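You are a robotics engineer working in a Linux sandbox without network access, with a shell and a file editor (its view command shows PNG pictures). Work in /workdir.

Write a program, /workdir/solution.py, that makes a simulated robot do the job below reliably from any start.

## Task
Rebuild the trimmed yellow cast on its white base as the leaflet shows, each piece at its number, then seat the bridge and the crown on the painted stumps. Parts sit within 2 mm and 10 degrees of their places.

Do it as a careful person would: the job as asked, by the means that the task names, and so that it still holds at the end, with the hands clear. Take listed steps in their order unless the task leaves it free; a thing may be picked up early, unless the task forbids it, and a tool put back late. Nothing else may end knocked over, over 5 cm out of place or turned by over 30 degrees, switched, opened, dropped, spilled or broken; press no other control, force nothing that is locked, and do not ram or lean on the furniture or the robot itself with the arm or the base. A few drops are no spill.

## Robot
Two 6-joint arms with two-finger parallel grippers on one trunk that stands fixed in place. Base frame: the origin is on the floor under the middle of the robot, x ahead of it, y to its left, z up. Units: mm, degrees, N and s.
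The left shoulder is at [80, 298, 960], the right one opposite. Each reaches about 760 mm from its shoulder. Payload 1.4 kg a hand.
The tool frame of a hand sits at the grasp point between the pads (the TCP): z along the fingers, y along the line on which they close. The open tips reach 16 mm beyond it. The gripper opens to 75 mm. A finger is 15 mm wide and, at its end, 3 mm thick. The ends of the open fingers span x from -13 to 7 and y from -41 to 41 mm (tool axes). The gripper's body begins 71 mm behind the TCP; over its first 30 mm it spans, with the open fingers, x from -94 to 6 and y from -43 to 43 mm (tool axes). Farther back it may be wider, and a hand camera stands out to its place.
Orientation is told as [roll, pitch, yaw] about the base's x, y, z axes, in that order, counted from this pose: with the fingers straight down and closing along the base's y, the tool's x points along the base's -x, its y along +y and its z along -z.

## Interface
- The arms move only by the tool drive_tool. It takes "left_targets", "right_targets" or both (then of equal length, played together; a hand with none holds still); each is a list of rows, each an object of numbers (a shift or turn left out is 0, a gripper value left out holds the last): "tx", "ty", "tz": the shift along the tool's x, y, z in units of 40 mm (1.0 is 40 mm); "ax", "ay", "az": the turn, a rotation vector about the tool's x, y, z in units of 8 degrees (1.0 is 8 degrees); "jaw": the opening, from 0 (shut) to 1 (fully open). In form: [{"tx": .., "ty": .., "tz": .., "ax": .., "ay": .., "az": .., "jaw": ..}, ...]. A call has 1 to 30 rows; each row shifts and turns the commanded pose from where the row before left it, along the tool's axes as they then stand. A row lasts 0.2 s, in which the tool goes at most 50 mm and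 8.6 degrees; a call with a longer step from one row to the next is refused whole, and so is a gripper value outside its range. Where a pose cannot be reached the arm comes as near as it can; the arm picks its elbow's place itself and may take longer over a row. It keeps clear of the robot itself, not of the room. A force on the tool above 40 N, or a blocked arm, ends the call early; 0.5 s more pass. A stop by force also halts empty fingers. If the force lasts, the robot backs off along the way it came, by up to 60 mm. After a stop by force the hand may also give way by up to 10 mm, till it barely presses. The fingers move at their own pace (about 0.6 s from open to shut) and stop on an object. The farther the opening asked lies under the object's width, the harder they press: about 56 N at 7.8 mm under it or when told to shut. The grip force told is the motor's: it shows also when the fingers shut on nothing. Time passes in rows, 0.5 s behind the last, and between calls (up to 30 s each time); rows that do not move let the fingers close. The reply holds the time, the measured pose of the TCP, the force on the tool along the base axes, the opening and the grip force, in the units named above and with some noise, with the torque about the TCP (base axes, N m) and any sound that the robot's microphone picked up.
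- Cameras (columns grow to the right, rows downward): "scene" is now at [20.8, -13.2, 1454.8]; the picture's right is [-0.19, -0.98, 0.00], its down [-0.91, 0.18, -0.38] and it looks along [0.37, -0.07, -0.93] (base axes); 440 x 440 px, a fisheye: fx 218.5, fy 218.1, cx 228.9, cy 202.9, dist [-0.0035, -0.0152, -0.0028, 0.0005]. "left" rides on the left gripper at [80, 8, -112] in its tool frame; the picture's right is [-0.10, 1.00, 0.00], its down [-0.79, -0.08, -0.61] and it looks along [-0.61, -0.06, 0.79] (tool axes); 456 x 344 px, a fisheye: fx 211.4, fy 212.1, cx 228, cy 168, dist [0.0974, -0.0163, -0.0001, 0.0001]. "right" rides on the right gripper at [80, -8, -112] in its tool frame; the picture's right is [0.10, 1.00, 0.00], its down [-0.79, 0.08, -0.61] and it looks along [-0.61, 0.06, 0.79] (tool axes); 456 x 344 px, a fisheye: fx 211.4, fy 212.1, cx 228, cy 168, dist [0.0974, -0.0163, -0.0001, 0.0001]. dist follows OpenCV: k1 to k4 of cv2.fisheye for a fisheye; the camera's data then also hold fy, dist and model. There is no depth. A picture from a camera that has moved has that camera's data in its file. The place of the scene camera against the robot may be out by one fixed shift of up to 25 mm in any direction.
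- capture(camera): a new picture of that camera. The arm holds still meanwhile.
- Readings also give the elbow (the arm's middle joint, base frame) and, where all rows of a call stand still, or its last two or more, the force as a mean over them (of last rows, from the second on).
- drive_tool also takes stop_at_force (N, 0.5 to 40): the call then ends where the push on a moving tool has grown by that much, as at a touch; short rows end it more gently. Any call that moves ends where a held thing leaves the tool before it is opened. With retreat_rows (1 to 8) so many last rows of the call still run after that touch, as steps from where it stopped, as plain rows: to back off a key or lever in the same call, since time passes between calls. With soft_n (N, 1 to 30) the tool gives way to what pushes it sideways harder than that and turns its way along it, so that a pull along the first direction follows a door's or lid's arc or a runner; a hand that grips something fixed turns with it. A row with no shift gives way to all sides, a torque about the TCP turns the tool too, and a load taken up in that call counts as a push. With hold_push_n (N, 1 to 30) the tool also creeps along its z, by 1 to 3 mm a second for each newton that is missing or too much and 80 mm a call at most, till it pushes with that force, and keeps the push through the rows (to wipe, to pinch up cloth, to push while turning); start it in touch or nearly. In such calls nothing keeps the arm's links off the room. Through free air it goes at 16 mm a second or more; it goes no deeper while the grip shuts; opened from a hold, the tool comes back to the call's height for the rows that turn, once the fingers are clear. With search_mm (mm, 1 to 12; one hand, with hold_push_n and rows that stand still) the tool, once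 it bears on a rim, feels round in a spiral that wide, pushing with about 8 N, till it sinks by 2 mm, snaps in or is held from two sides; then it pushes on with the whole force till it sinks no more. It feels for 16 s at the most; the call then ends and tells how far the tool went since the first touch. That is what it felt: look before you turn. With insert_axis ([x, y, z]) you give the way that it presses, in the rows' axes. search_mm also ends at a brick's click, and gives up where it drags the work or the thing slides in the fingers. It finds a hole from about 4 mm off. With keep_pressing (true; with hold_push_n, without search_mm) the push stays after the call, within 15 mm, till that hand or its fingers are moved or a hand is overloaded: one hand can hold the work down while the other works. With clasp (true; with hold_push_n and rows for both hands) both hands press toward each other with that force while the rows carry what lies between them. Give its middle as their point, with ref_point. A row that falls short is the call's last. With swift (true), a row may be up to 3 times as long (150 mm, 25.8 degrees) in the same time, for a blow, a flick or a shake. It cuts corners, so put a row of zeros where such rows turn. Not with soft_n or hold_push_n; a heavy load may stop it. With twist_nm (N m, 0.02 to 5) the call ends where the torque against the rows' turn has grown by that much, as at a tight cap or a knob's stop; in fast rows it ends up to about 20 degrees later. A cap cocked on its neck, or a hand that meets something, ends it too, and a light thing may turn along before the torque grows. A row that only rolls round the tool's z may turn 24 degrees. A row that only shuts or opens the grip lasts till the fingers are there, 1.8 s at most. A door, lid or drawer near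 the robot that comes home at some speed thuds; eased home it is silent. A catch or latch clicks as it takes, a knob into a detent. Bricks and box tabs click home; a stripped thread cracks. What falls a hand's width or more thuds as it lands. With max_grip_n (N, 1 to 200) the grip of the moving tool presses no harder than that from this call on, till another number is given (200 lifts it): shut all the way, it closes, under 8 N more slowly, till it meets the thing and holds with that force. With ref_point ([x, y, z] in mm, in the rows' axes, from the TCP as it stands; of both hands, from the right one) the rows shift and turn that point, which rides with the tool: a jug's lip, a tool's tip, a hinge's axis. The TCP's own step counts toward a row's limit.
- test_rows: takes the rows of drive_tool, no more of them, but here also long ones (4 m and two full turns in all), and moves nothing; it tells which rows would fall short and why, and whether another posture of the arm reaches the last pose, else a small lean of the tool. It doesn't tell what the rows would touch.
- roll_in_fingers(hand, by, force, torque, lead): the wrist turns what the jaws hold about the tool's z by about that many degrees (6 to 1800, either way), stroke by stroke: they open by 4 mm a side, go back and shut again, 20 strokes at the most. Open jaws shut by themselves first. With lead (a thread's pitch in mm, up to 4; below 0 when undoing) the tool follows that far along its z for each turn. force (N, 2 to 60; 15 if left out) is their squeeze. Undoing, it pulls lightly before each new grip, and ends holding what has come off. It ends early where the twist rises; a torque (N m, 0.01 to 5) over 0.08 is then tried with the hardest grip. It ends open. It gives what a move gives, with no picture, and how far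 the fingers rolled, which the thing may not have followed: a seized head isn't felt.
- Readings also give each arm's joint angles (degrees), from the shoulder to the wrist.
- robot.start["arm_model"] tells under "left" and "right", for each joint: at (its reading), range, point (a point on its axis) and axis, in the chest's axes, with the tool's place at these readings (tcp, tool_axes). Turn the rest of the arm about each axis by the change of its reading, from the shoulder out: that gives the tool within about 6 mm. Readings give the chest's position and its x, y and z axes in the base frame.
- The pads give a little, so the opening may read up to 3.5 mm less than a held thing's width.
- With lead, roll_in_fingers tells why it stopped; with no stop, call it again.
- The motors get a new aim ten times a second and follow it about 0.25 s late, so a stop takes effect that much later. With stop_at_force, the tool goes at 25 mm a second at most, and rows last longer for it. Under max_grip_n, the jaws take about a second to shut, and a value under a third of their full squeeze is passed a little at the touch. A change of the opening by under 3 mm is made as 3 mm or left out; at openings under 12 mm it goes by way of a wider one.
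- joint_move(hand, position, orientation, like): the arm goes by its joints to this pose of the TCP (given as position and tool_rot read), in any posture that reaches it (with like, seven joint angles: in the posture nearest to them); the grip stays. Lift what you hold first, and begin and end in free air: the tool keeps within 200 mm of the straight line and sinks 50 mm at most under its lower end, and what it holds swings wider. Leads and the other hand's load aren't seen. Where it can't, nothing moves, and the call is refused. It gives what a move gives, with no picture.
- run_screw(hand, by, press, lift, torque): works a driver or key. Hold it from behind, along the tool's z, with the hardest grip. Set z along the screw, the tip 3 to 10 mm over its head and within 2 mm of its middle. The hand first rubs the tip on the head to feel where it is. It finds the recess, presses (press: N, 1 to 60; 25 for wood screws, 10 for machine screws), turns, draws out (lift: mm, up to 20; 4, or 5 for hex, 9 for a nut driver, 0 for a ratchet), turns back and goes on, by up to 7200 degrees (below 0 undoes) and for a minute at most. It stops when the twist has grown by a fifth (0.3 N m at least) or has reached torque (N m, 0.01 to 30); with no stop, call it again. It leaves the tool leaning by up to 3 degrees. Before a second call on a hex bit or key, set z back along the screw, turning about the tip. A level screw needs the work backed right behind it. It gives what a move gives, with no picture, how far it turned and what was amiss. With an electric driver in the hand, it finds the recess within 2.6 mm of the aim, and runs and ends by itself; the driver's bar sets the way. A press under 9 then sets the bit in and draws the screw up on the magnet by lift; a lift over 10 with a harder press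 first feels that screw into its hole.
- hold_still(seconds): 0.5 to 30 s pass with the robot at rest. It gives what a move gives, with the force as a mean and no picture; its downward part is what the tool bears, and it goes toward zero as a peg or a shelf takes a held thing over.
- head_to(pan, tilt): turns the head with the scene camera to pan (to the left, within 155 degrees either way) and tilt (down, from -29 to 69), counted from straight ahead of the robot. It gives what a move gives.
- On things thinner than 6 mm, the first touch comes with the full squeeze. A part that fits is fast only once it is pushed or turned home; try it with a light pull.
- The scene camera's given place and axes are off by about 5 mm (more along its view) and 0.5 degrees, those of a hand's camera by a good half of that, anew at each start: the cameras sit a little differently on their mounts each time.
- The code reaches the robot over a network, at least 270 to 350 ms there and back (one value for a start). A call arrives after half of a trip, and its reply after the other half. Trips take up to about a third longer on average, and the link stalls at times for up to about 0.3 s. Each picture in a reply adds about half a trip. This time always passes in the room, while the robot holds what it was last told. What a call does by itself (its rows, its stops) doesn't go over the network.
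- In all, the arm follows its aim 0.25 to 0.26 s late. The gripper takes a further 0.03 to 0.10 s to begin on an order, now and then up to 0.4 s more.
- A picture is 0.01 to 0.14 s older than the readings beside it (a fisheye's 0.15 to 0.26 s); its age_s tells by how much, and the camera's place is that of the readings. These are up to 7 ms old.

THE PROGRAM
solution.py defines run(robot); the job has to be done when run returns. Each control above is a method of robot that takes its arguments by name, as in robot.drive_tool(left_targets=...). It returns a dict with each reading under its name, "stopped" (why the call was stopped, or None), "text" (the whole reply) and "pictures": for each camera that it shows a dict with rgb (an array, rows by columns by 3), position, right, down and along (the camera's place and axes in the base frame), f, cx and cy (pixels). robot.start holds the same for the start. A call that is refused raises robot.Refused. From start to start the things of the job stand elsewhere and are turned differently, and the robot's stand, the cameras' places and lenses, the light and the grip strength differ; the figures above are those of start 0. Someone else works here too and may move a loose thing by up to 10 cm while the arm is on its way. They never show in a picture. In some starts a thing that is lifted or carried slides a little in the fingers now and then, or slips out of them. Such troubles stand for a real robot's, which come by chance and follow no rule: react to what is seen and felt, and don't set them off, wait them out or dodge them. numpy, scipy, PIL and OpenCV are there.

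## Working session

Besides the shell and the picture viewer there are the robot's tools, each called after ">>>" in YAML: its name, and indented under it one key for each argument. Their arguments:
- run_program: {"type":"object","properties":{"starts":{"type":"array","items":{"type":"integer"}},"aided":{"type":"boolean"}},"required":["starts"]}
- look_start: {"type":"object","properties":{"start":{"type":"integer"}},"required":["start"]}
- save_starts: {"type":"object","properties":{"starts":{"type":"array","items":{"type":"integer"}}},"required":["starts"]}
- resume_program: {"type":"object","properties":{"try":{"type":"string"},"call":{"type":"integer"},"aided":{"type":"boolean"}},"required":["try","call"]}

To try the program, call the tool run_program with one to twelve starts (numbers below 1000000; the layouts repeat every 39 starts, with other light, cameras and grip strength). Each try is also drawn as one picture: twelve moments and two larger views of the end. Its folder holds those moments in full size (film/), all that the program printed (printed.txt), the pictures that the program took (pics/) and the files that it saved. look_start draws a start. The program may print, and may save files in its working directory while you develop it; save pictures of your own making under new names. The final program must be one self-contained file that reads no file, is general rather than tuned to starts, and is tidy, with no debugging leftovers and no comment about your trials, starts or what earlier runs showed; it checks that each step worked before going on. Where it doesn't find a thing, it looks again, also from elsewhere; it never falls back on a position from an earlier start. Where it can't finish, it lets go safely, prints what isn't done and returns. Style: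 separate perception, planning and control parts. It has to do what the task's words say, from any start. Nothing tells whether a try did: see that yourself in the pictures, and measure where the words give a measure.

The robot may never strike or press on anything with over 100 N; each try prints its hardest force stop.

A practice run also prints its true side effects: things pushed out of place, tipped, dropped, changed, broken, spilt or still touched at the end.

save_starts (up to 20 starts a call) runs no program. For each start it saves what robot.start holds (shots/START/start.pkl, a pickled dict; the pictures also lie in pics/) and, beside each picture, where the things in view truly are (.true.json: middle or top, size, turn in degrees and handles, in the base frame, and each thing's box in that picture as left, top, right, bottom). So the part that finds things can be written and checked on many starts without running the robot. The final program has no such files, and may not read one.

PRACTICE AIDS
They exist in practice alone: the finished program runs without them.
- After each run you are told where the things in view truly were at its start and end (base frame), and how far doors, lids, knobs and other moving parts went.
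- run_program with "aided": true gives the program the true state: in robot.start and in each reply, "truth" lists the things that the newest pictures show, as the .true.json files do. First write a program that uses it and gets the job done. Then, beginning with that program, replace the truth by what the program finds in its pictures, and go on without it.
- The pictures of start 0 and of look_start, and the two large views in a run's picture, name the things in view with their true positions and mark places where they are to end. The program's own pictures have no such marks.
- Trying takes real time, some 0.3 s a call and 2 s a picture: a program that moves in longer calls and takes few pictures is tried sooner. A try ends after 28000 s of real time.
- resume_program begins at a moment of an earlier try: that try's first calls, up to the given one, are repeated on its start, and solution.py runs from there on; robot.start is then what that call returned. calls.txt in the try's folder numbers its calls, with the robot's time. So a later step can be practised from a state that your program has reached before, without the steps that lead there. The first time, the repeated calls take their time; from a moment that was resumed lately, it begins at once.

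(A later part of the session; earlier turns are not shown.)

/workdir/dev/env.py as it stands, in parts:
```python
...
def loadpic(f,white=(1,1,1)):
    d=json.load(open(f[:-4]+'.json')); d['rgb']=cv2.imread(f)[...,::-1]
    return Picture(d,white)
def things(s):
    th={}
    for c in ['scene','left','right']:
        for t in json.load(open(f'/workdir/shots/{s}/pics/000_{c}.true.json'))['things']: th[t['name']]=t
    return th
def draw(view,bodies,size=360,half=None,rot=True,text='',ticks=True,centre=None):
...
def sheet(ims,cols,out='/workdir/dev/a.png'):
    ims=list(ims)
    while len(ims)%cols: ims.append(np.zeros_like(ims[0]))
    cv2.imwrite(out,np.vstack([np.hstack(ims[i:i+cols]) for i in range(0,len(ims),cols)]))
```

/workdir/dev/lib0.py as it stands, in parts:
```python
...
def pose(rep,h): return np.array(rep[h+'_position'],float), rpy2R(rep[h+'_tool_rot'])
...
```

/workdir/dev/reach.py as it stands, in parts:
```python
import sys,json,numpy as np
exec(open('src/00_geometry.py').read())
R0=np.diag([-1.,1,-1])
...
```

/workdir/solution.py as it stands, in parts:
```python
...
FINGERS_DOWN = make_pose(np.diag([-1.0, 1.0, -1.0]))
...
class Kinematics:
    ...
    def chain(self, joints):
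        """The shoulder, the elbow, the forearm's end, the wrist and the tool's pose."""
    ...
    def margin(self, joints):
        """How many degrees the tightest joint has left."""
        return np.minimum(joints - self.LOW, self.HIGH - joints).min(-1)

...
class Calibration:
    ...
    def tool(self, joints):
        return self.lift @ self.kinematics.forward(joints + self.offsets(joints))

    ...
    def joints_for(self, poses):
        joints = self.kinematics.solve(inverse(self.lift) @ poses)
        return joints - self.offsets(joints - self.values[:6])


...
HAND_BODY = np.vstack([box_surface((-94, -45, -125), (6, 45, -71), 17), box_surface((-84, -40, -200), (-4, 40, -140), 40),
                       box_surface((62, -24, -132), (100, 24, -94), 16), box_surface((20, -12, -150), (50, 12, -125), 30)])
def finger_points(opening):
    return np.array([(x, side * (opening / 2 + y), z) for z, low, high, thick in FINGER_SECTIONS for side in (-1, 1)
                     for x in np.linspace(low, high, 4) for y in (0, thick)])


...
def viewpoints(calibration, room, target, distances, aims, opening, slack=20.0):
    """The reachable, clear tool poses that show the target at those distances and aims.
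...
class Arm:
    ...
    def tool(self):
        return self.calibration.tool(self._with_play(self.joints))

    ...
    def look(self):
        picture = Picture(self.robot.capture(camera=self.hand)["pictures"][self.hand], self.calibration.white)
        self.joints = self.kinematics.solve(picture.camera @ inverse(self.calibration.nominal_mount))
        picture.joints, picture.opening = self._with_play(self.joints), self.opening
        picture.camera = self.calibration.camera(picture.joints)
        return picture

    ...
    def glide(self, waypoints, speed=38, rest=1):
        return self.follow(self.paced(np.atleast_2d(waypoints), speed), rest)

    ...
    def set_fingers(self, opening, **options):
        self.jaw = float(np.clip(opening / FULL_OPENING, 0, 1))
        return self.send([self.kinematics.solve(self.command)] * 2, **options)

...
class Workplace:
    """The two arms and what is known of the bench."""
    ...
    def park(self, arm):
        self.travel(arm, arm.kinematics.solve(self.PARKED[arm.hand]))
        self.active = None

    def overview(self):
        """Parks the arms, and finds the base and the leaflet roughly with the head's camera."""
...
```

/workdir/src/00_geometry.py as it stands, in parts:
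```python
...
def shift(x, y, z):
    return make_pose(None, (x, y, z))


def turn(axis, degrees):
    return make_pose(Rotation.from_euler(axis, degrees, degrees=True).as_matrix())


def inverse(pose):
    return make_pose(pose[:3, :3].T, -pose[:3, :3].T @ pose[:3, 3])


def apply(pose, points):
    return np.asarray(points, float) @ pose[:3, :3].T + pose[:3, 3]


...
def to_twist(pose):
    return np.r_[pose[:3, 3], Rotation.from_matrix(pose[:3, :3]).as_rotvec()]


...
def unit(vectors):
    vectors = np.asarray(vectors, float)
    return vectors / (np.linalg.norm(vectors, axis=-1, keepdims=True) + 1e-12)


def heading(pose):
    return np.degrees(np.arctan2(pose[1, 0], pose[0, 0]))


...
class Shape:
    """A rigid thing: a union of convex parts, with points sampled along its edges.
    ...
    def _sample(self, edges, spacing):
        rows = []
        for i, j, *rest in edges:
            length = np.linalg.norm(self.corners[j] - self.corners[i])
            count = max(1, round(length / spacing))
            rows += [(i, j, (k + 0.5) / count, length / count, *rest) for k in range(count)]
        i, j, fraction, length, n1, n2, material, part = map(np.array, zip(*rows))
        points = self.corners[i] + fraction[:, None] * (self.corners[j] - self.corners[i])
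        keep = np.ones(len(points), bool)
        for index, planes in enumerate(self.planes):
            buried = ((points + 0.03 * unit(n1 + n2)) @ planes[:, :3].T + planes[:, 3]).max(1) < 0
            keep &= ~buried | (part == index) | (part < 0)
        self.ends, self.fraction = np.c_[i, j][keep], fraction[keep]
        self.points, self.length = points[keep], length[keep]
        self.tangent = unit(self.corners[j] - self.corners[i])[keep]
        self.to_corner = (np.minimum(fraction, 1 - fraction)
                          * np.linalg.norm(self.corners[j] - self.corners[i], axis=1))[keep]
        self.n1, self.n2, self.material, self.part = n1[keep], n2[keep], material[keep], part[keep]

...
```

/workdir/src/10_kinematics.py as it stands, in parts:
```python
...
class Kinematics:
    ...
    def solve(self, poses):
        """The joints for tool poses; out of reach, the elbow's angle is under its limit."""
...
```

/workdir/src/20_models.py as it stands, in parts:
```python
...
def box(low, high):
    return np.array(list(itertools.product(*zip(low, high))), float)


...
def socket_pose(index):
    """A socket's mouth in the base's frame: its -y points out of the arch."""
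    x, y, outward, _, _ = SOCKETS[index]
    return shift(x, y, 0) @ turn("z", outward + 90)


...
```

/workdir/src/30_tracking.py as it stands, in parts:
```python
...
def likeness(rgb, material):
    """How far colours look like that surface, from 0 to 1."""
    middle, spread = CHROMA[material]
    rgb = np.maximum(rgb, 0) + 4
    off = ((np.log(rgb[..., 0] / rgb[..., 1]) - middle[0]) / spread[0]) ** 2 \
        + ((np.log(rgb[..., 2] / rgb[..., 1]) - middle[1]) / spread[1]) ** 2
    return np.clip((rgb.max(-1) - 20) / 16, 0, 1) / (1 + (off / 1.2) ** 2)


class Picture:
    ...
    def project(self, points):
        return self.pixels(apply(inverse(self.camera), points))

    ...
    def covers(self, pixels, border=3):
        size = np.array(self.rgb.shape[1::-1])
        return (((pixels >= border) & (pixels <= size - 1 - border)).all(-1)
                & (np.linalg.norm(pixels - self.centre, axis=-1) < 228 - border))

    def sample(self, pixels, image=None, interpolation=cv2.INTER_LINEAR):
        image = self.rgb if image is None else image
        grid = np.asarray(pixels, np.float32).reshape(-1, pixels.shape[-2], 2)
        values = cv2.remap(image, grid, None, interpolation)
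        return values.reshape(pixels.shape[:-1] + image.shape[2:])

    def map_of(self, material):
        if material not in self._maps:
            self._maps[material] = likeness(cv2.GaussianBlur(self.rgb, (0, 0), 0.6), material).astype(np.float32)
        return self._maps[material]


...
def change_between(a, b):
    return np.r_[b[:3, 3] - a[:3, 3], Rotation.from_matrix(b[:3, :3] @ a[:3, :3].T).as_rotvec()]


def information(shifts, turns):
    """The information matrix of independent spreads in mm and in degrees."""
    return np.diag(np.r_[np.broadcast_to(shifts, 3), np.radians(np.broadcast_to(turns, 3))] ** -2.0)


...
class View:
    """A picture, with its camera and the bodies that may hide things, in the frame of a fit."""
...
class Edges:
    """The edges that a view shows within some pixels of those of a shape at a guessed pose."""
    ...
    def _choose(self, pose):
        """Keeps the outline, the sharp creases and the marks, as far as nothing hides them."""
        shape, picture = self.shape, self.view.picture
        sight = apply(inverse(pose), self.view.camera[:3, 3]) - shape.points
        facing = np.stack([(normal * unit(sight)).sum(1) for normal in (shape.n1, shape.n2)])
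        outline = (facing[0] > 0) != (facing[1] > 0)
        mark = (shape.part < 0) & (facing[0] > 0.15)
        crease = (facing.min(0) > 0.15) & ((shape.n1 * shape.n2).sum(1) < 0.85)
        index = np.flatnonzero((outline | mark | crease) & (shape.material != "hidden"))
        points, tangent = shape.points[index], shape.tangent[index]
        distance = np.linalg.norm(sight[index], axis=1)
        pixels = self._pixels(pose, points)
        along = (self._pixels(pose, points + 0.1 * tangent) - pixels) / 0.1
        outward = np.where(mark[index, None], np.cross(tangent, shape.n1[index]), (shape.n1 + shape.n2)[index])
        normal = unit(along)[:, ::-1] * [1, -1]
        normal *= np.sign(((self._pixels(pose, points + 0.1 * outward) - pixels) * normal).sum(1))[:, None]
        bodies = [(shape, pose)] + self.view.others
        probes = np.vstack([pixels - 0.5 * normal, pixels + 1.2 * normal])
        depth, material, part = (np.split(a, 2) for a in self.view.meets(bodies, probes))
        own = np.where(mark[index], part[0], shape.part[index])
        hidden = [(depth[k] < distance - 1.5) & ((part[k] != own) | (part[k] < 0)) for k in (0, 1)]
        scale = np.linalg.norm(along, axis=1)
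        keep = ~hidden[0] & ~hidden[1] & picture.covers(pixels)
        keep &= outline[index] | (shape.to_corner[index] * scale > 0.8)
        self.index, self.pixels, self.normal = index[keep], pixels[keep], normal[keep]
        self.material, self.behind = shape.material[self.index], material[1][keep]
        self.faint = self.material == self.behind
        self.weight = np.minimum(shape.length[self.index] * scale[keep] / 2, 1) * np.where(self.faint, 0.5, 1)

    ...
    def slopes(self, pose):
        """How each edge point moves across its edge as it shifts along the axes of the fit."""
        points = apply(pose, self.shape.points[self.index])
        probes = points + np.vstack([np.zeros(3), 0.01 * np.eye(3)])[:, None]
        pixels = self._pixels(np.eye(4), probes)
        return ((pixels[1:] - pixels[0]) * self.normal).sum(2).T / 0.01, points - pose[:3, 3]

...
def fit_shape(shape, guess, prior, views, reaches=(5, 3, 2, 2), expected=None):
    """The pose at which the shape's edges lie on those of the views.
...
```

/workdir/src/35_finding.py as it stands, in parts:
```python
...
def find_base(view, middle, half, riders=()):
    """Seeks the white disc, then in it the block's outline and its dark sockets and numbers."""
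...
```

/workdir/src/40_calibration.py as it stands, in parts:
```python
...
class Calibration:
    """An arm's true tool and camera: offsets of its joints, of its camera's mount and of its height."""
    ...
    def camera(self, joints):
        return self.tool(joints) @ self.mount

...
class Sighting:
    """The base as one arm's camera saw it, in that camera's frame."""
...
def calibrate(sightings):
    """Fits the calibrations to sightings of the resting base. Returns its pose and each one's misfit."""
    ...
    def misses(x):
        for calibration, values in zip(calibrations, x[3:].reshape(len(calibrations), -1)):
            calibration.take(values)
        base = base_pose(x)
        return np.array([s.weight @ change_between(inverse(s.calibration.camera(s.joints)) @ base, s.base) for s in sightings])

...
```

```bash
cd /workdir; cat > dev/pm.py <<'E'
# parametric models, for fitting
def arch_table():
    a,b,y0,n=26.04,46.87,23.83,2.25
    x=a*np.sin(np.linspace(-1.5,1.5,3001)); P=np.c_[x,y0-b*(1-np.abs(x/a)**n)**(1/n)]
    s=np.r_[0,np.cumsum(np.linalg.norm(np.diff(P,axis=0),axis=1))]; T=np.gradient(P,axis=0)
    return s-s[1500],P[:,0],P[:,1],np.degrees(np.arctan2(T[:,1],T[:,0]))
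AT=arch_table()
def arch(s):
    x,y,a=(np.interp(s,AT[0],c) for c in AT[1:]); return shift(x,y,0)@turn('z',a)
MID=[-48.3,-37.82,-28.64,-12.31,16.31,37.82,48.3]
NAMES=['red die','gap piece','blue die','short front piece','long front piece','green die','molar piece']
def oval(w,d,z,n=8,power=2.6,y=0):
    t=(np.arange(n)+.5)*2*np.pi/n; c,s=np.cos(t),np.sin(t); k=1/np.cos(np.pi/n)**0.5
    return np.c_[k*w/2*np.sign(c)*np.abs(c)**(2/power),y+k*d/2*np.sign(s)*np.abs(s)**(2/power),np.full(n,z)]
P0=dict(c0=24.62,c1=32.62,c2=43.02,c3=53.4,saw=0.5,half=7.0,side=9.8,top=13.2,topw=3.9,
  gside=9.6,gtop=13,gmw=4.2,gmz=12.0,fside=9,ftop=13,ftopw=1.5,fmw=4.5,fmz=11.6,
  peg=9.0,pl=7.0,pwo=4.3,pwi=2.8,tl=5.6,two=3.1,twi=1.9,Pwo=8.2,Pwi=4.9,Two=6.8,Twi=3.9,Pl=7.0,Tl=5.6,
  sh=18.7,sw0=5.8,sd0=6.3,sw1=4.7,sd1=5.2,bw0=3.6,bd0=4.8,bw1=2.6,bd1=3.7,
  neck=0.75,belly=16.0)
for k,(s,w,d,h,e) in enumerate([(2.7,4.9,5,22,.4),(8.3,5.3,5.3,22,.4),(14.5,6.3,6.5,22,.5),(21.2,6.8,7.4,20.5,.8),(28.6,7.2,8,20.5,.85),(48.3,9.4,9.6,21.5,.9)]):
    P0.update({'ts%d'%k:s,'tw%d'%k:w,'td%d'%k:d,'th%d'%k:h,'te%d'%k:e,'tx%d'%k:.9})
def tooth(p,k,sign):
    w,d,h,e,x=(p[n+str(k)] for n in('tw','td','th','te','tx'))
    pts=np.vstack([oval(w*p['neck'],d*p['neck'],12.6),oval(w,d,p['belly']),oval(w*x,d*e,h-1.6),oval(w*x*.62,d*e*.55,h)])
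    return apply(arch(sign*p['ts%d'%k]),pts)
def piece_parts(p,i):
    cuts=[-p['c3'],-p['c2'],-p['c1'],-p['c0'],0,p['c1'],p['c2'],p['c3']]
    a,b=cuts[i]+p['saw']/2,cuts[i+1]-p['saw']/2
    h=p['half']
    if i in(0,2,5): prof=[(h,0),(h,p['side']),(p['topw'],p['top'])]
    elif i==1: prof=[(h,0),(h,p['gside']),(p['gmw'],p['gmz']),(1.4,p['gtop'])]
    else: prof=[(h,0),(h,p['fside']),(p['fmw'],p['fmz']),(p['ftopw'],p['ftop'])]
    sec=[(0,sg*y,z) for y,z in prof for sg in(-1,1)]
    n={3:4,4:5}.get(i,1); ss=np.linspace(a,b,n+1)
    parts=[(np.vstack([apply(arch(ss[k]),sec),apply(arch(ss[k+1]),sec)]),'yellow') for k in range(n)]
    own=inverse(arch(MID[i]))
    if i in(3,4): q=[(p['Pl'],p['Pwo'],p['Pwi'],0.3),(p['Tl'],p['Two'],p['Twi'],-p['peg'])]
    else: q=[(p['pl'],p['pwo'],p['pwi'],0.3),(p['tl'],p['two'],p['twi'],-p['peg'])]
    peg=np.array([(sx*w/2,sy*l/2,z) for l,wo,wi,z in q for sy,w in((-1,wo),(1,wi)) for sx in(-1,1)])
    if i==3: parts+=[(tooth(p,k,-1),'yellow') for k in range(4)]
    if i==4: parts+=[(tooth(p,k,1),'yellow') for k in range(5)]
    if i==6: parts+=[(tooth(p,5,1),'yellow')]
    parts=[(apply(own,q),m) for q,m in parts]+[(peg,'yellow')]
    if i in(0,2,5):
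        c='b' if i==2 else 's'
        parts.append((np.vstack([oval(p[c+'w0'],p[c+'d0'],p['top']-.2,8,6),oval(p[c+'w1'],p[c+'d1'],p['sh'],8,6)]),{0:'red',2:'blue',5:'green'}[i]))
    return parts
def fit_params(p,free,items,make,rounds=(4,3,2,2,2),spread=None,verbose=True):
    """items: dicts with key, view, pose, expected, prior, group"""
    p=dict(p); p0=dict(p)
    for reach in rounds:
        keys=sorted({it['key'] for it in items}); shapes={k:Shape(make(p,k),spacing=.6) for k in keys}; D={}
        for k in keys:
            c0=shapes[k].corners; dc=[]
            for n in free:
                q=dict(p); q[n]+=0.01; dc.append((np.vstack([np.asarray(a,float) for a,_ in make(q,k)])-c0)/0.01)
            dc=np.array(dc); s=shapes[k]; D[k]=dc[:,s.ends[:,0]]*(1-s.fraction[:,None])+dc[:,s.ends[:,1]]*s.fraction[:,None]
        W=np.diag([1/(spread or {}).get(n,0.7)**2 for n in free]); H=W.copy(); g=W@np.array([p0[n]-p[n] for n in free]); sup=[]
        for it in items:
            s=shapes[it['key']]; f=fit_shape(s,it['pose'],it['prior'],[it['view']],(reach,2),it['expected']); it['pose']=f.pose; it['support']=f.support; it['shape']=s
            e=Edges(it['view'],s,f.pose,reach); tol=max(.5,reach*.3); gaps,sure,_=e.misses(f.pose,tol); sl,arms=e.slopes(f.pose)
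            J=np.c_[sl,np.cross(arms,sl)]; Jp=np.einsum('pnk,nk->np',D[it['key']][:,e.index],sl@f.pose[:3,:3]); w=e.weight*sure/0.35**2*it.get('w',1)
            A=(J.T*w)@J+it['prior']; B=(J.T*w)@Jp; b=(J.T*w)@gaps+it['prior']@change_between(f.pose,it['expected'])
            H+=(Jp.T*w)@Jp-B.T@np.linalg.solve(A,B); g+=(Jp.T*w)@gaps-B.T@np.linalg.solve(A,b); sup.append(f.support)
        step=np.linalg.solve(H,g)
        for n,d in zip(free,step): p[n]+=d
        if verbose: print('support',np.mean(sup).round(3),'step',np.abs(step).max().round(2))
    sd=np.sqrt(np.diag(np.linalg.inv(H)))
    if verbose: print(' '.join('%s=%.2f(%.2f)'%(n,p[n],s) for n,s in zip(free,sd)))
    return p
E
cat > dev/t.py <<'E'
exec(open('/workdir/dev/env.py').read()); exec(open('/workdir/dev/pm.py').read())
for i in range(7):
    s=Shape(piece_parts(P0,i)); print(NAMES[i],np.ptp(s.corners,axis=0),(s.corners.min(0)+s.corners.max(0))/2,len(s.points), to_twist(inverse(socket_pose(i))@arch(MID[i]))[[0,1,5]]*[1,1,57.3])
th=things(5); cal={h:Calibration(h) for h in('left','right')}; pics=[]; S=[]
for f in sorted(glob.glob('/workdir/runs/006_start5/pics/*[lr]*t.png'))[2:]:
    p=loadpic(f); h='left' if 'left' in f else 'right'; c=cal[h]; p.name=f.split('/')[-1][:-4]; p.hand=h
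    p.joints=c.kinematics.solve(p.camera@inverse(c.nominal_mount)); p.camera=c.camera(p.joints); pics.append(p)
    d=apply(inverse(p.camera),[467,113,794.])
    if d[2]>0.7*np.linalg.norm(d) and p.camera[2,3]>830:
        fit=find_base(View(p,p.camera),np.array([467,113.]),40); print(p.name,fit and round(fit.support,2))
        if fit: S.append(Sighting(c,p,fit))
base,m=calibrate(S); print(base[:2,3],heading(base),m)
W=base@inverse(shift(467,113,794)@turn('z',-132))
for p in pics: p.camera=inverse(W)@cal[p.hand].camera(p.joints); p._maps={}
pickle.dump([(p.name,p.camera) for p in pics],open('/workdir/dev/cam006.pkl','wb'))
E
python dev/t.py
```

```text
red die [10.63 14.   27.7 ] [0.13 0.13 4.85] 305 [-0.02 -0.07  0.07]
gap piece [10.95 13.98 22.  ] [0.04 0.18 2.  ] 255 [-0.04 -0.   -0.28]
blue die [ 8.64 13.97 27.7 ] [0.07 0.15 4.85] 284 [-0.   -0.08 -0.34]
short front piece [29.92 16.46 31.  ] [0.34 1.23 6.5 ] 1353 [ 0.01 -0.01 -0.34]
long front piece [37.82 17.7  31.  ] [-0.47  2.1   6.5 ] 1682 [ 0.    0.08 -0.1 ]
green die [10.95 13.98 27.7 ] [-0.04  0.18  4.85] 305 [-0.03  0.08  0.28]
molar piece [10.63 14.   30.5 ] [-0.13  0.13  6.25] 447 [ 0.    0.03 -0.07]
008_left 0.99
011_left 0.98
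013_left 0.93
018_left 0.96
023_left 0.97
033_left 0.97
038_left 1.0
111_left None
156_right None
[461.73 109.58] -132.53233958292023 [1.99 2.82 2.47 5.14 2.97 7.97 3.29]
```

```bash
cd /workdir; cat > dev/t.py <<'E'
exec(open('/workdir/dev/env.py').read()); exec(open('/workdir/dev/pm.py').read())
th=things(5); cams=dict(pickle.load(open('/workdir/dev/cam006.pkl','rb'))); items=[]
P0['saw']=0.75
shapes=[Shape(piece_parts(P0,i),spacing=.7) for i in range(7)]
for name,cam in cams.items():
    p=loadpic(f'/workdir/runs/006_start5/pics/{name}.png'); p.camera=cam
    for i,n in enumerate(NAMES):
        t=th[n]; s=shapes[i]; mid=(s.corners.min(0)+s.corners.max(0))/2
        if np.linalg.norm(cam[:3,3]-t['centre'])>125 or t['tilt']: continue
        T=shift(*t['centre'])@turn('z',t['yaw'])@shift(*-mid)
        uv=p.project(apply(T,s.corners))
        if p.covers(uv).mean()<0.5: continue
        others=[(Shape([(box((-20,-20,-12),(20,20,0)),'wood')]),T@shift(0,0,-1.5))] if i==3 else []
        best=None
        for dx,dy in itertools.product(np.arange(-12,12.1,3),repeat=2):
            d=cam[:3,:3]@[dx,dy,0]; G=shift(*d)@T; e=p.project(apply(G,s.points[::5]*0.8+mid*0.2)); e2=p.project(apply(G,s.points[::5]*1.3-mid*0.3))
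            sc=p.sample(e[None],p.map_of('yellow')).mean()-p.sample(e2[None],p.map_of('yellow')).mean()*0.7
            if best is None or sc>best[0]: best=(sc,G)
        v=View(p,cam,[(a,best[1]@inverse(T)@b) for a,b in others]); pr=information(2 if name[-4:]=='left' else 6,2)
        f=fit_shape(s,best[1],information(6,2),[v],(10,7,5,3,2))
        v.others=[(a,f.pose@inverse(T)@b) for a,b in others]
        if f.support>0.5: items.append(dict(key=i,view=v,pose=f.pose,expected=T,prior=pr,name=name,support=f.support,shape=s))
free=[k for k in P0 if k not in('c0','c1','c2','c3','half') and k[-1]!='5']
p=fit_params(P0,free,items,piece_parts,(4,4,3,3,2,2,2))
pickle.dump(p,open('/workdir/dev/p1.pkl','wb'))
sheet([draw(it['view'],[(it['shape'],it['pose'])],240,text='%s %.2f'%(it['name'],it['support'])) for it in items if np.linalg.norm(it['view'].camera[:3,3]-it['pose'][:3,3])<105],7)
E
python dev/t.py
```

```text
support 0.719 step 0.6
support 0.769 step 0.34
support 0.792 step 0.33
support 0.803 step 0.22
support 0.803 step 0.15
support 0.804 step 0.17
support 0.8 step 0.2
saw=0.61(0.03) side=9.92(0.05) top=13.67(0.04) topw=3.96(0.03) gside=9.58(0.05) gtop=12.34(0.06) gmw=4.17(0.23) gmz=11.43(0.11) fside=9.01(0.07) ftop=13.62(0.08) ftopw=1.64(0.13) fmw=4.70(0.12) fmz=11.89(0.13) peg=9.08(0.05) pl=6.92(0.11) pwo=3.99(0.16) pwi=2.74(0.15) tl=6.06(0.06) two=2.65(0.08) twi=1.96(0.07) Pwo=8.20(0.70) Pwi=4.90(0.70) Two=6.80(0.70) Twi=3.90(0.70) Pl=7.00(0.70) Tl=5.60(0.70) sh=17.94(0.05) sw0=6.12(0.09) sd0=7.53(0.10) sw1=4.46(0.07) sd1=5.47(0.08) bw0=3.63(0.12) bd0=5.85(0.14) bw1=2.88(0.08) bd1=4.25(0.10) neck=0.83(0.01) belly=15.22(0.07) ts0=2.63(0.03) tw0=4.42(0.07) td0=6.06(0.09) th0=21.28(0.07) te0=0.07(0.02) tx0=0.91(0.02) ts1=8.19(0.03) tw1=4.89(0.09) td1=4.61(0.10) th1=21.10(0.07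) te1=0.55(0.02) tx1=0.95(0.02) ts2=14.68(0.03) tw2=5.96(0.08) td2=6.95(0.08) th2=21.09(0.07) te2=0.45(0.01) tx2=0.82(0.02) ts3=21.58(0.03) tw3=5.67(0.10) td3=7.86(0.08) th3=19.99(0.07) te3=0.78(0.01) tx3=1.04(0.02) ts4=28.75(0.04) tw4=6.27(0.08) td4=8.45(0.08) th4=19.90(0.07) te4=0.88(0.01) tx4=0.92(0.02)
```

View /workdir/dev/a.png

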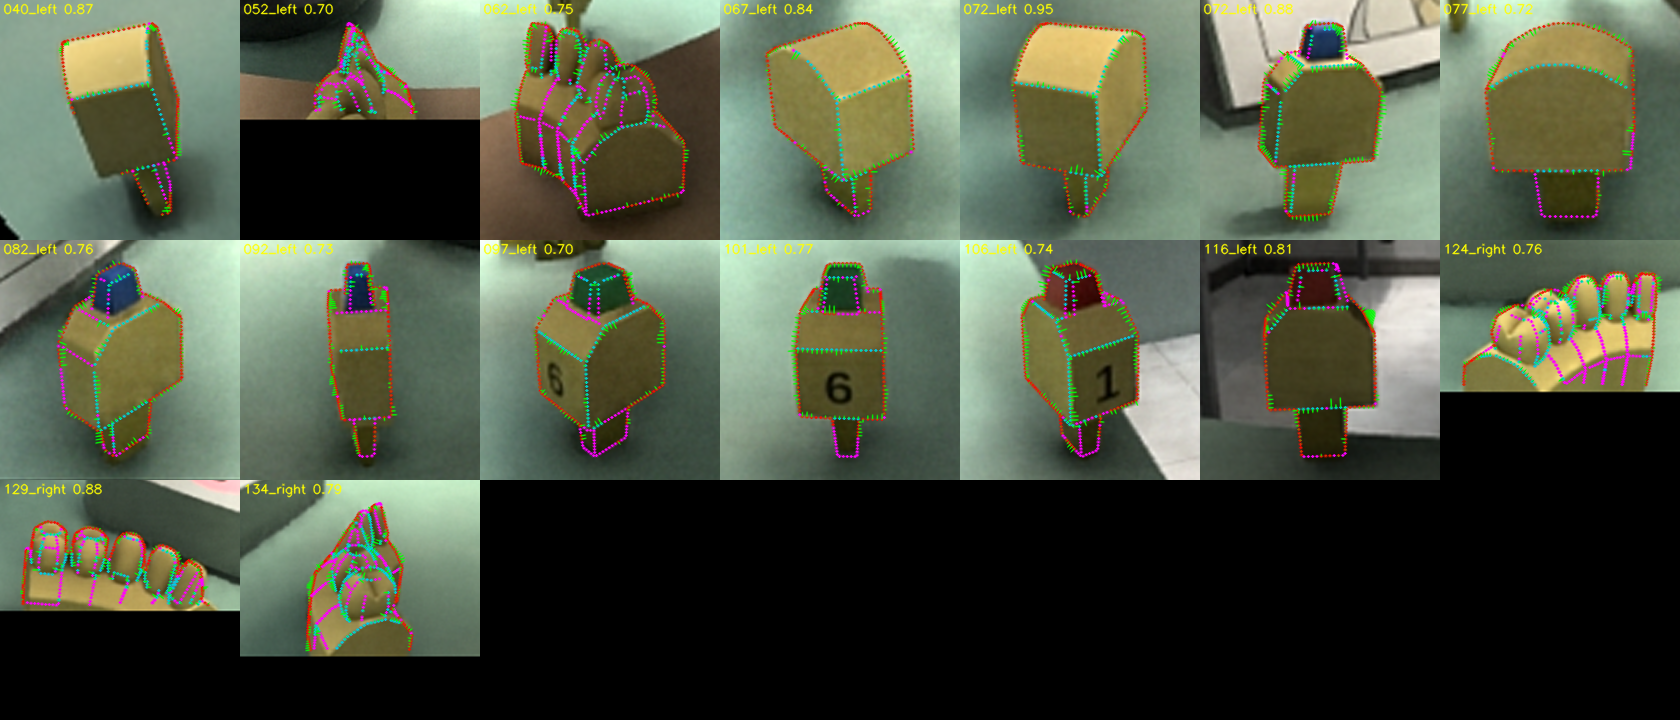

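```bash
cd /workdir; python - <<'E'
import re
f='src/00_geometry.py'; s=open(f).read()
old=s[s.index("        keep = np.ones(len(points), bool)\n"):s.index("        self.ends, self.fraction")]
new='''
        def buried(offsets):
            inside = [((points + 0.03 * offsets) @ planes[:, :3].T + planes[:, 3]).max(1) < 0 for planes in self.planes]
            return np.any([mask & (part != index) for index, mask in enumerate(inside)], 0) & (part >= 0)

        keep = ~buried(unit(n1 + n2))
        n1, n2 = (np.where(buried(a - b)[:, None], unit(b + 0.2 * a), a) for a, b in ((n1, n2), (n2, n1)))
        rounded = np.array([len(corners) > 16 for corners in self.parts])[part]
        self.sharp = (((n1 * n2).sum(1) < 0.85) & ~rounded)[keep]
'''
s=s.replace(old,new); open(f,'w').write(s)
f='src/30_tracking.py'; s=open(f).read()
s=s.replace("((shape.n1 * shape.n2).sum(1) < 0.85)","shape.sharp")
s=s.replace('''    return np.clip((rgb.max(-1) - 20) / 16, 0, 1) / (1 + (off / 1.2) ** 2)''','''    darkest = 20 if np.hypot(*middle) < 0.5 else 8
    return np.clip((rgb.max(-1) - darkest) / 16, 0, 1) / (1 + (off / 1.2) ** 2)''')
open(f,'w').write(s)
E
cat > dev/t.py <<'E'
exec(open('/workdir/dev/env.py').read()); exec(open('/workdir/dev/pm.py').read())
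th=things(5); cams=dict(pickle.load(open('/workdir/dev/cam006.pkl','rb'))); items=[]
P0=pickle.load(open('/workdir/dev/p1.pkl','rb')); P0.update(te0=.4,td0=5.5,td1=5.5)
shapes=[Shape(piece_parts(P0,i),spacing=.7) for i in range(7)]
for name,cam in cams.items():
    p=loadpic(f'/workdir/runs/006_start5/pics/{name}.png'); p.camera=cam
    for i,n in enumerate(NAMES):
      R=[]
      for flip in (0,180):
        t=th[n]; s=shapes[i]; mid=(s.corners.min(0)+s.corners.max(0))/2
        if np.linalg.norm(cam[:3,3]-t['centre'])>125 or t['tilt']: continue
        T=shift(*t['centre'])@turn('z',t['yaw']+flip)@shift(*-mid)
        uv=p.project(apply(T,s.corners))
        if p.covers(uv).mean()<0.5: continue
        others=[(Shape([(box((-20,-20,-12),(20,20,0)),'wood')]),T@shift(0,0,-1.5))] if i==3 else []
        best=None
        for dx,dy in itertools.product(np.arange(-12,12.1,3),repeat=2):
            d=cam[:3,:3]@[dx,dy,0]; G=shift(*d)@T; e=p.project(apply(G,s.points[::5]*0.8+mid*0.2)); e2=p.project(apply(G,s.points[::5]*1.3-mid*0.3))
            sc=p.sample(e[None],p.map_of('yellow')).mean()-p.sample(e2[None],p.map_of('yellow')).mean()*0.7
            if best is None or sc>best[0]: best=(sc,G)
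        v=View(p,cam,[(a,best[1]@inverse(T)@b) for a,b in others]); pr=information(2 if name[-4:]=='left' else 6,2)
        f=fit_shape(s,best[1],information(6,2),[v],(10,7,5,3,2))
        R.append((round(f.support,2),change_between(T,f.pose)[3:]*57))
      if R and np.linalg.norm(cam[:3,3]-t['centre'])<100: print(name,n,R)
E
python dev/t.py
```

```text
052_left short front piece [(np.float64(0.7), array([-2.46,  4.18,  0.99])), (np.float64(0.33), array([-2.62,  6.1 ,  6.09]))]
057_left short front piece [(np.float64(0.74), array([-0.95,  2.99,  0.4 ])), (np.float64(0.22), array([-4.15,  4.95,  5.73]))]
062_left short front piece [(np.float64(0.71), array([-0.13,  2.55, -0.98])), (np.float64(0.32), array([1.88, 5.03, 2.84]))]
067_left gap piece [(np.float64(0.88), array([-0.23,  2.89,  0.91])), (np.float64(0.7), array([ 0.94,  1.75, 10.58]))]
072_left gap piece [(np.float64(0.96), array([-1.14,  3.05,  0.  ])), (np.float64(0.67), array([-1.17,  2.17, -9.69]))]
077_left gap piece [(np.float64(0.76), array([0.63, 0.8 , 2.05])), (np.float64(0.75), array([0.74, 1.01, 4.62]))]
082_left blue die [(np.float64(0.79), array([ 0.54,  2.58, -0.75])), (np.float64(0.63), array([  0.55,   4.5 , -10.18]))]
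087_left blue die [(np.float64(0.17), array([-2.46,  1.23, -1.55])), (np.float64(0.19), array([-2.25, -0.68, -1.49]))]
092_left blue die [(np.float64(0.74), array([1.51, 0.22, 0.57])), (np.float64(0.51), array([ 0.79,  0.85, -3.06]))]
097_left green die [(np.float64(0.79), array([ 0.08, -0.52,  2.47])), (np.float64(0.66), array([0.85, 0.54, 9.02]))]
101_left green die [(np.float64(0.86), array([ 0.36, -0.08,  0.35])), (np.float64(0.59), array([ 2.18, -0.01, -2.79]))]
106_left red die [(np.float64(0.79), array([0.47, 0.3 , 0.54])), (np.float64(0.72), array([ 0.15,  1.38, -3.04]))]
116_left red die [(np.float64(0.83), array([ 1.56, -2.56,  4.06])), (np.float64(0.82), array([ 1.35, -1.87,  2.95]))]
124_right long front piece [(np.float64(0.79), array([ 1.13,  5.86, -0.88])), (np.float64(0.29), array([ 2.19,  8.35, -0.76]))]
129_right long front piece [(np.float64(0.91), array([-0.96,  5.84, -3.82])), (np.float64(0.33), array([-7.  ,  1.99, -2.03]))]
134_right long front piece [(np.float64(0.82), array([ 3.16,  2.89, -0.98])), (np.float64(0.46), array([ 6.29,  1.47, -9.06]))]
```

```bash
cd /workdir; cat > dev/t.py <<'E'
exec(open('/workdir/dev/env.py').read()); exec(open('/workdir/dev/pm.py').read())
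th=things(5); cams=dict(pickle.load(open('/workdir/dev/cam006.pkl','rb'))); items=[]
P0=pickle.load(open('/workdir/dev/p1.pkl','rb')); P0.update(te0=.4,td0=5.5,td1=5.5)
shapes=[Shape(piece_parts(P0,i),spacing=.7) for i in range(7)]
for name,cam in cams.items():
    p=loadpic(f'/workdir/runs/006_start5/pics/{name}.png'); p.camera=cam
    for i,n in enumerate(NAMES):
        t=th[n]; s=shapes[i]; mid=(s.corners.min(0)+s.corners.max(0))/2
        if np.linalg.norm(cam[:3,3]-t['centre'])>135 or t['tilt']: continue
        T=shift(*t['centre'])@turn('z',t['yaw'])@shift(*-mid)
        uv=p.project(apply(T,s.corners))
        if p.covers(uv).mean()<0.5: continue
        others=[(Shape([(box((-20,-20,-12),(20,20,0)),'wood')]),T@shift(0,0,-1.5))] if i==3 else []
        best=None
        for dx,dy in itertools.product(np.arange(-12,12.1,3),repeat=2):
            d=cam[:3,:3]@[dx,dy,0]; G=shift(*d)@T; e=p.project(apply(G,s.points[::5]*0.8+mid*0.2)); e2=p.project(apply(G,s.points[::5]*1.3-mid*0.3))
            sc=p.sample(e[None],p.map_of('yellow')).mean()-p.sample(e2[None],p.map_of('yellow')).mean()*0.7
            if best is None or sc>best[0]: best=(sc,G)
        v=View(p,cam,[(a,best[1]@inverse(T)@b) for a,b in others]); pr=information(3 if name[-4:]=='left' else 6,3)
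        f=fit_shape(s,best[1],information(6,2),[v],(10,7,5,3,2))
        v.others=[(a,f.pose@inverse(T)@b) for a,b in others]
        if f.support>0.55: items.append(dict(key=i,view=v,pose=f.pose,expected=T,prior=pr,name=name,support=f.support,shape=s))
free=[k for k in P0 if k not in('c0','c1','half') and k[-1]!='5']
p=fit_params(P0,free,items,piece_parts,(4,4,3,3,2,2,2))
pickle.dump(p,open('/workdir/dev/p2.pkl','wb'))
for it in items: print(it['name'],it['key'],change_between(it['expected'],it['pose'])*[1,1,1,57,57,57])
sheet([draw(it['view'],[(it['shape'],it['pose'])],240,text='%s %.2f'%(it['name'],it['support'])) for it in items if np.linalg.norm(it['view'].camera[:3,3]-it['pose'][:3,3])<115],7)
E
python dev/t.py
```

```text
support 0.823 step 0.38
support 0.851 step 0.22
support 0.853 step 0.32
support 0.86 step 0.32
support 0.856 step 0.36
support 0.859 step 0.36
support 0.86 step 0.06
c2=43.26(0.02) c3=52.97(0.04) saw=0.59(0.03) side=10.44(0.04) top=13.61(0.04) topw=4.01(0.04) gside=9.85(0.05) gtop=12.51(0.06) gmw=4.05(0.23) gmz=11.69(0.12) fside=9.61(0.05) ftop=13.93(0.06) ftopw=1.70(0.09) fmw=4.39(0.18) fmz=12.31(0.16) peg=9.68(0.04) pl=6.94(0.10) pwo=3.87(0.16) pwi=2.71(0.12) tl=5.88(0.06) two=2.75(0.07) twi=1.89(0.06) Pwo=8.20(0.70) Pwi=4.90(0.70) Two=6.80(0.70) Twi=3.90(0.70) Pl=7.00(0.70) Tl=5.60(0.70) sh=17.98(0.05) sw0=5.73(0.10) sd0=8.11(0.11) sw1=4.56(0.06) sd1=5.47(0.08) bw0=3.88(0.10) bd0=6.11(0.11) bw1=2.99(0.08) bd1=4.08(0.09) neck=0.81(0.02) belly=14.86(0.09) ts0=2.51(0.03) tw0=4.11(0.09) td0=5.06(0.11) th0=20.64(0.07) te0=0.54(0.03) tx0=1.03(0.03) ts1=8.24(0.03) tw1=4.80(0.12) td1=5.06(0.12) th1=20.68(0.07) te1=0.54(0.02) tx1=1.00(0.03) ts2=14.65(0.03) tw2=5.83(0.07) td2=7.23(0.10) th2=20.62(0.07) te2=0.59(0.02) tx2=0.82(0.02) ts3=21.40(0.03) tw3=5.63(0.07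) td3=8.10(0.08) th3=19.78(0.06) te3=0.94(0.02) tx3=0.99(0.02) ts4=28.58(0.04) tw4=6.36(0.10) td4=8.33(0.11) th4=19.69(0.07) te4=0.94(0.02) tx4=0.91(0.02)
040_left 1 [-3.89  1.88 -0.27 -0.65  1.68 -0.12]
040_left 2 [ 1.12  2.98 -2.58 -0.5   1.9   0.39]
045_left 1 [-4.67 -0.9  -0.47 -1.05  1.9   0.35]
050_left 2 [ 1.19  0.94 -4.64 -0.77  2.33  0.45]
050_left 3 [-0.91  2.9   0.07  0.49  0.65 -1.18]
052_left 3 [-2.89 -2.44  0.66 -0.52  4.35  1.99]
057_left 3 [-5.39 -2.22  1.56  0.53  1.01  0.61]
062_left 3 [-0.92  2.99  2.21 -1.37  1.88 -1.69]
067_left 1 [-4.07  2.3  -1.58 -0.5   1.43  1.53]
067_left 2 [-0.51  2.36 -3.21  1.44  3.05  1.12]
072_left 1 [-4.16 -0.87 -0.93 -0.62  2.07 -0.23]
072_left 2 [-0.29  0.11 -2.67  0.18  0.15 -0.72]
077_left 1 [-2.79  2.83 -1.55 -0.09  0.89  0.92]
077_left 2 [ 1.59  0.21 -3.97  3.28  2.84  1.27]
082_left 2 [-0.48  0.28 -3.56  0.88  3.36 -0.91]
092_left 2 [ 1.27 -2.71 -8.99  8.41  4.15  0.73]
097_left 5 [-1.81 -0.64  0.66 -1.59 -1.37  1.67]
101_left 5 [-0.07  0.17  0.75 -2.7   0.11 -1.03]
106_left 0 [-1.6  -1.96  1.32 -2.31 -1.26  1.72]
116_left 0 [ 0.2  -2.98  1.16  0.72 -2.44  3.96]
124_right 4 [  3.71   4.37 -10.65   1.98   3.06  -1.53]
129_right 4 [-0.94 -5.82 -8.03 -3.46  5.71 -4.6 ]
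134_right 4 [ 8.59  5.23 -7.77  2.9   2.32 -1.04]
```

View /workdir/dev/a.png

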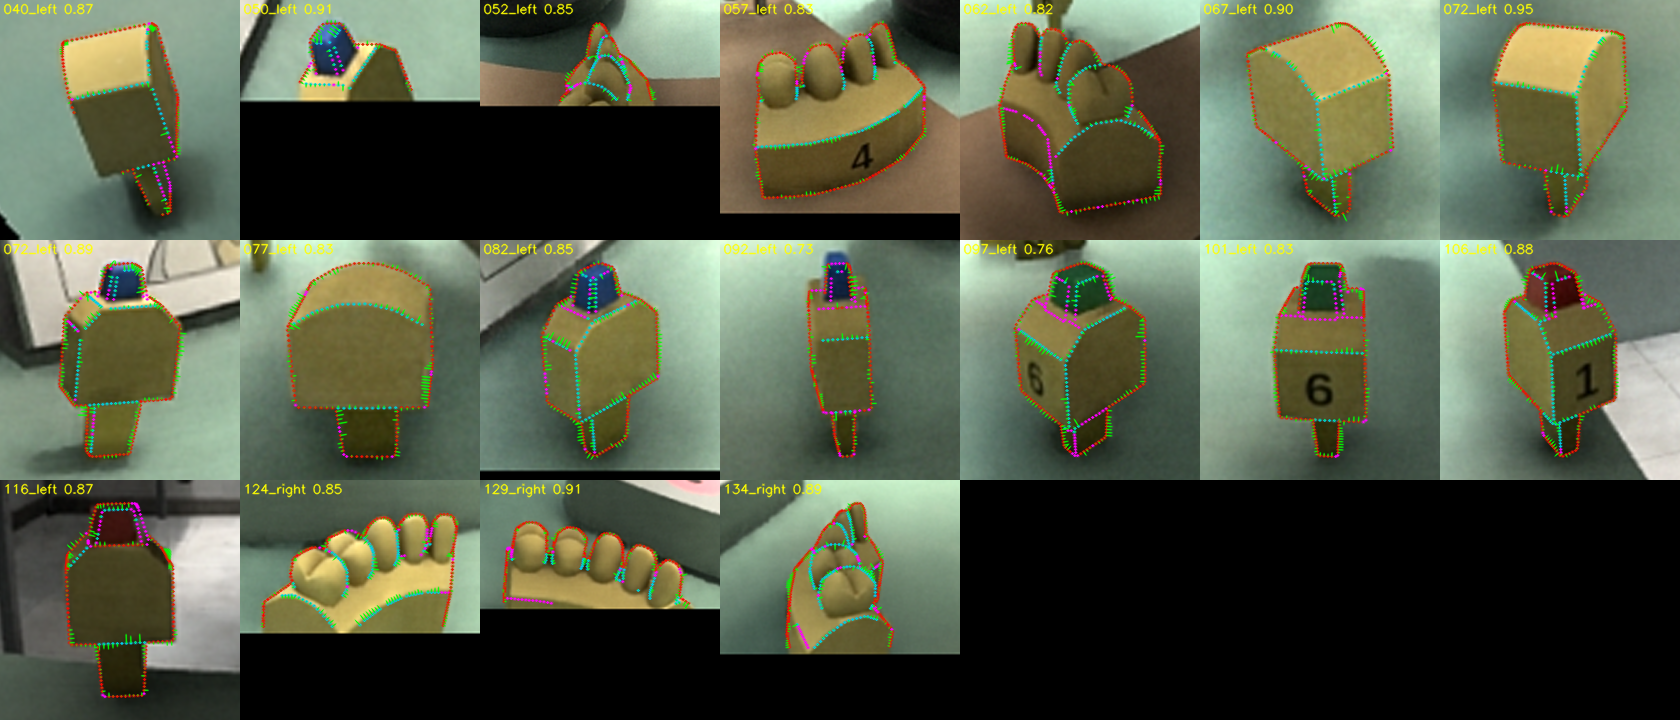

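```bash
cd /workdir; head -12 runs/011_start5/calls.txt; sed -n 55,62p runs/011_start5/calls.txt; cat dev/reach.py | head -50; python - <<'E'
import pickle
p=pickle.load(open('/workdir/dev/p2.pkl','rb')); print({k:round(float(v),2) for k,v in p.items()})
E
```

```text
1 0.9 s joint_move
2 3.3 s drive_tool
3 4.3 s joint_move
4 6.5 s drive_tool
5 8.0 s head_to
6 8.3 s capture
7 12.9 s drive_tool
8 13.2 s capture
9 19.5 s drive_tool
10 19.8 s capture
11 27.1 s drive_tool
12 30.3 s drive_tool
55 146.3 s drive_tool
56 147.7 s drive_tool
57 149.1 s drive_tool
58 150.6 s drive_tool
59 152.0 s drive_tool
60 153.5 s drive_tool
61 155.3 s drive_tool
62 156.7 s drive_tool
import sys,json,numpy as np
exec(open('src/00_geometry.py').read())
R0=np.diag([-1.,1,-1])
def ik(T,s):
    R=T[...,:3,:3]; W=T[...,:3,3]-R@np.array([44,0,166.3])-np.array([60,-300*s,960])
    a1=np.arctan2(W[...,1],W[...,0]); r=np.hypot(W[...,0],W[...,1])-20
    c,sn=np.cos(a1),np.sin(a1)
    M=R@R0
    M0=c[...,None]*M[...,0,:]+sn[...,None]*M[...,1,:]; M1=-sn[...,None]*M[...,0,:]+c[...,None]*M[...,1,:]; M2=M[...,2,:]
    b=-np.arcsin(np.clip(M1[...,2],-1,1)); a5=np.arctan2(M0[...,2],M2[...,2]); g=np.arctan2(M1[...,0],M1[...,1])
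    px=r+74*np.sin(a5); pz=W[...,2]+74*np.cos(a5)
    L1=264;L2=np.hypot(245,60); d=np.hypot(px,pz)
    ce=(d*d-L1*L1-L2*L2)/(2*L1*L2); e=np.arccos(np.clip(ce,-1,1))
    q2=np.arctan2(px,pz)-np.arctan2(L2*np.sin(e),L1+L2*np.cos(e))
    q4=e+np.arctan2(60,245)
    q=np.degrees(np.stack([s*a1,q2,q4,a5-(q2+q4-np.pi/2)+np.pi/2,np.pi/2-s*b,-s*g],-1))
    return q
LO=np.array([-145,-85,26,-84,6,-112]);HI=np.array([170,115,170,84,174,112])
def ok(T,s):
    q=ik(T,s); return ((q>=LO)&(q<=HI)).all(-1)
SOCK=[(-25.49,12.54,185.4),(-23.89,2.18,193.5),(-21.04,-6.49,203.1),(-11.57,-19.51,234.6),(14.63,-16.95,316.2),(23.99,2.22,346.5),(25.60,12.55,-5.4)]
NAMES=['red die','gap piece','blue die','short front piece','long front piece','green die','molar piece']
def things(s):
    th={}
    for c in ['scene','left','right']:
        for t in json.load(open(f'shots/{s}/pics/000_{c}.true.json'))['things']: th[t['name']]=t
    return th
PH=np.arange(-50,51,10)
def grips():
    return np.array([[turn('y',p)@turn('z',f)@make_pose(R0) for p in PH] for f in (0,180)])
if __name__=='__main__':
  G=grips()
  for s in range(20):
    th=things(s); b=th['white cast base']; B=shift(*b['centre'][:2],794)@turn('z',b['yaw'])
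    print('start',s,b['centre'][:2],b['yaw'])
    for k,(x,y,a) in enumerate(SOCK):
        P=B@shift(x,y,0)@turn('z',a+90)
        line='  %d '%(k+1)
        for side in (-1,1):
            m=ok(P@shift(0,0,10)@G,side)&ok(P@shift(0,0,35)@G,side)
            t=th.get(NAMES[k])
            if t is not None and t['tilt']==0:
                Q=shift(*t['centre'][:2],t['foot_top_z'][0]+9)@turn('z',t['yaw'])
                m2=ok(Q@shift(0,0,10)@G,side)&ok(Q@shift(0,0,35)@G,side)
            else: m2=0*m>0
            for f in range(2): line+=''.join('#' if a and b_ else 's' if a else 'p' if b_ else '.' for a,b_ in zip(m[f],m2[f]))+' '
            line+='| '
        print(line,'' if t is not None and t['tilt']==0 else '?')
{'c0': 24.62, 'c1': 32.62, 'c2': 43.26, 'c3': 52.97, 'saw': 0.59, 'half': 7.0, 'side': 10.44, 'top': 13.61, 'topw': 4.01, 'gside': 9.85, 'gtop': 12.51, 'gmw': 4.05, 'gmz': 11.69, 'fside': 9.61, 'ftop': 13.93, 'ftopw': 1.7, 'fmw': 4.39, 'fmz': 12.31, 'peg': 9.68, 'pl': 6.94, 'pwo': 3.87, 'pwi': 2.71, 'tl': 5.88, 'two': 2.75, 'twi': 1.89, 'Pwo': 8.2, 'Pwi': 4.9, 'Two': 6.8, 'Twi': 3.9, 'Pl': 7.0, 'Tl': 5.6, 'sh': 17.98, 'sw0': 5.73, 'sd0': 8.11, 'sw1': 4.56, 'sd1': 5.47, 'bw0': 3.88, 'bd0': 6.11, 'bw1': 2.99, 'bd1': 4.08, 'neck': 0.81, 'belly': 14.86, 'ts0': 2.51, 'tw0': 4.11, 'td0': 5.06, 'th0': 20.64, 'te0': 0.54, 'tx0': 1.03, 'ts1': 8.24, 'tw1': 4.8, 'td1': 5.06, 'th1': 20.68, 'te1': 0.54, 'tx1': 1.0, 'ts2': 14.65, 'tw2': 5.83, 'td2': 7.23, 'th2': 20.62, 'te2': 0.59, 'tx2': 0.82, 'ts3': 21.4, 'tw3': 5.63, 'td3': 8.1, 'th3': 19.78, 'te3': 0.94, 'tx3': 0.99, 'ts4': 28.58, 'tw4': 6.36, 'td4': 8.33, 'th4': 19.69, 'te4': 0.94, 'tx4': 0.91, 'ts5': 48.3, 'tw5': 9.4, 'td5': 9.6, 'th5': 21.5, 'te5': 0.9, 'tx5': 0.9}
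```

```bash
cd /workdir; cat > dev/harness.py <<'E'


import pickle, sys, types, base64, zlib, time, traceback
np.set_printoptions(suppress=True, precision=2, linewidth=200)
PROXY=None; LOG=[]
def get_proxy(): return PROXY
class Proxy:
    def __init__(self, robot):
        global PROXY
        self.r=robot; self.n=0; self.start=robot.start; self.Refused=robot.Refused; PROXY=self; self.last=robot.start
        m=types.ModuleType(__name__); m.__dict__.update(globals()); sys.modules[__name__]=m
    def __reduce__(self): return (get_proxy,())
    def __getattr__(self,name):
        if name.startswith('__'): raise AttributeError(name)
        def call(**k):
            self.n+=1; self.last=getattr(self.r,name)(**k); return self.last
        return call
def checkpoint(name,*state):
    pickle.dump((PROXY.n,pickle.dumps(state)),open('ck_%s.pkl'%name,'wb')); print('CK',name,PROXY.n)
def restore():
    n,s=pickle.loads(zlib.decompress(base64.b64decode(CK))); PROXY.n=n; return pickle.loads(s)
def note(**k): LOG.append(dict(k,call=PROXY.n))
def save_log(): pickle.dump(LOG,open('log.pkl','wb'))
def snap(arm,**k):
    p=arm.look(); note(kind='pic',hand=arm.hand,camera=p.camera,joints=p.joints,tool=arm.tool,opening=arm.opening,**k); return p
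E
cat > dev/mk.py <<'E'
import sys,glob,base64,zlib,ast,pickle
s=''.join(open(f).read() for f in sorted(glob.glob('/workdir/src/*.py')))
if len(sys.argv)>1: s+=open('/workdir/dev/harness.py').read()
ck=None
for a in sys.argv[1:]:
    if a.endswith('.pkl'):
        b=open(a,'rb').read(); ck=base64.b64encode(zlib.compress(b)).decode(); print('resume at call',pickle.loads(b)[0])
    else: s+='\n'+open(a).read()
if len(sys.argv)>1: s+='\nCK=%r\n'%ck
ast.parse(s); open('/workdir/solution.py','w').write(s); print(s.count('\n'),'lines')
E
cat >> dev/env.py <<'E'
sys.modules['<run_path>']=sys.modules['__main__']
def get_proxy(): return None
def loadck(f): return pickle.loads(pickle.load(open(f,'rb'))[1])
def loadlog(d):
    L=pickle.load(open(d+'/log.pkl','rb'))
    for e in L:
        if e.get('kind')=='pic':
            fs=sorted(glob.glob(d+'/pics/*_%s.png'%e['hand'])); e['dir']=d
    return L
E
cat > dev/exp_b.py <<'E'
def body_points(a,j):
    sh,el,en,wr,T=a.kinematics.chain(j); T=a.calibration.tool(j)
    pts=np.vstack([apply(T,HAND_BODY),apply(T,finger_points(40))]); r=np.zeros(len(pts))
    link=np.vstack([np.linspace(el,en,8),np.linspace(en,wr,3)])
    return np.vstack([pts,link]),np.r_[r,np.full(len(link),50.)]
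def apart(a,ja,b,jb):
    (p,r),(q,s)=body_points(a,ja),body_points(b,jb)
    return (np.linalg.norm(p[:,None]-q[None],axis=2)-r[:,None]-s[None]).min()
def run(robot):
    robot=Proxy(robot)
    try:
        if CK: w,=restore()
        else:
            w=Workplace(robot); w.overview(); w.calibrate(); w.pictures=None; w.park(w.active); checkpoint('cal',w)
        L,R=w.arms; rng=np.random.default_rng(1)
        TR=shift(340,20,930)@turn('z',60)@turn('y',-60)@FINGERS_DOWN
        first=True
        for spin,opening in ((90,14),(90,75),(-90,14),(0,14),(45,14)):
            T=TR@turn('z',spin); jr=R.calibration.joints_for(T)
            if R.kinematics.margin(jr)<0: print('skip',jr); continue
            tgt=apply(T,[-5,0,-5]); J,C=viewpoints(L.calibration,w.room,tgt,(90,110),(6,12),0)
            d=unit(C-tgt)@T[:3,:3]; want={90:np.abs(d[:,1]),-90:np.abs(d[:,1]),0:np.abs(d[:,0]),45:np.abs(d[:,0]+d[:,1])}[spin]
            for k in np.argsort(-want):
                if apart(L,J[k],R,jr)>30: break
            print(spin,d[k],J[k])
            R.glide(jr); R.set_fingers(opening); R.set_fingers(opening)
            up=L.calibration.joints_for(shift(0,90,70)@L.calibration.tool(J[k]))
            L.glide([up,J[k]],rest=3); snap(L,other=R.tool,other_opening=R.opening); snap(R); L.glide(up)
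    finally: save_log()
E
python dev/mk.py dev/exp_b.py
```

```text
1085 lines
```

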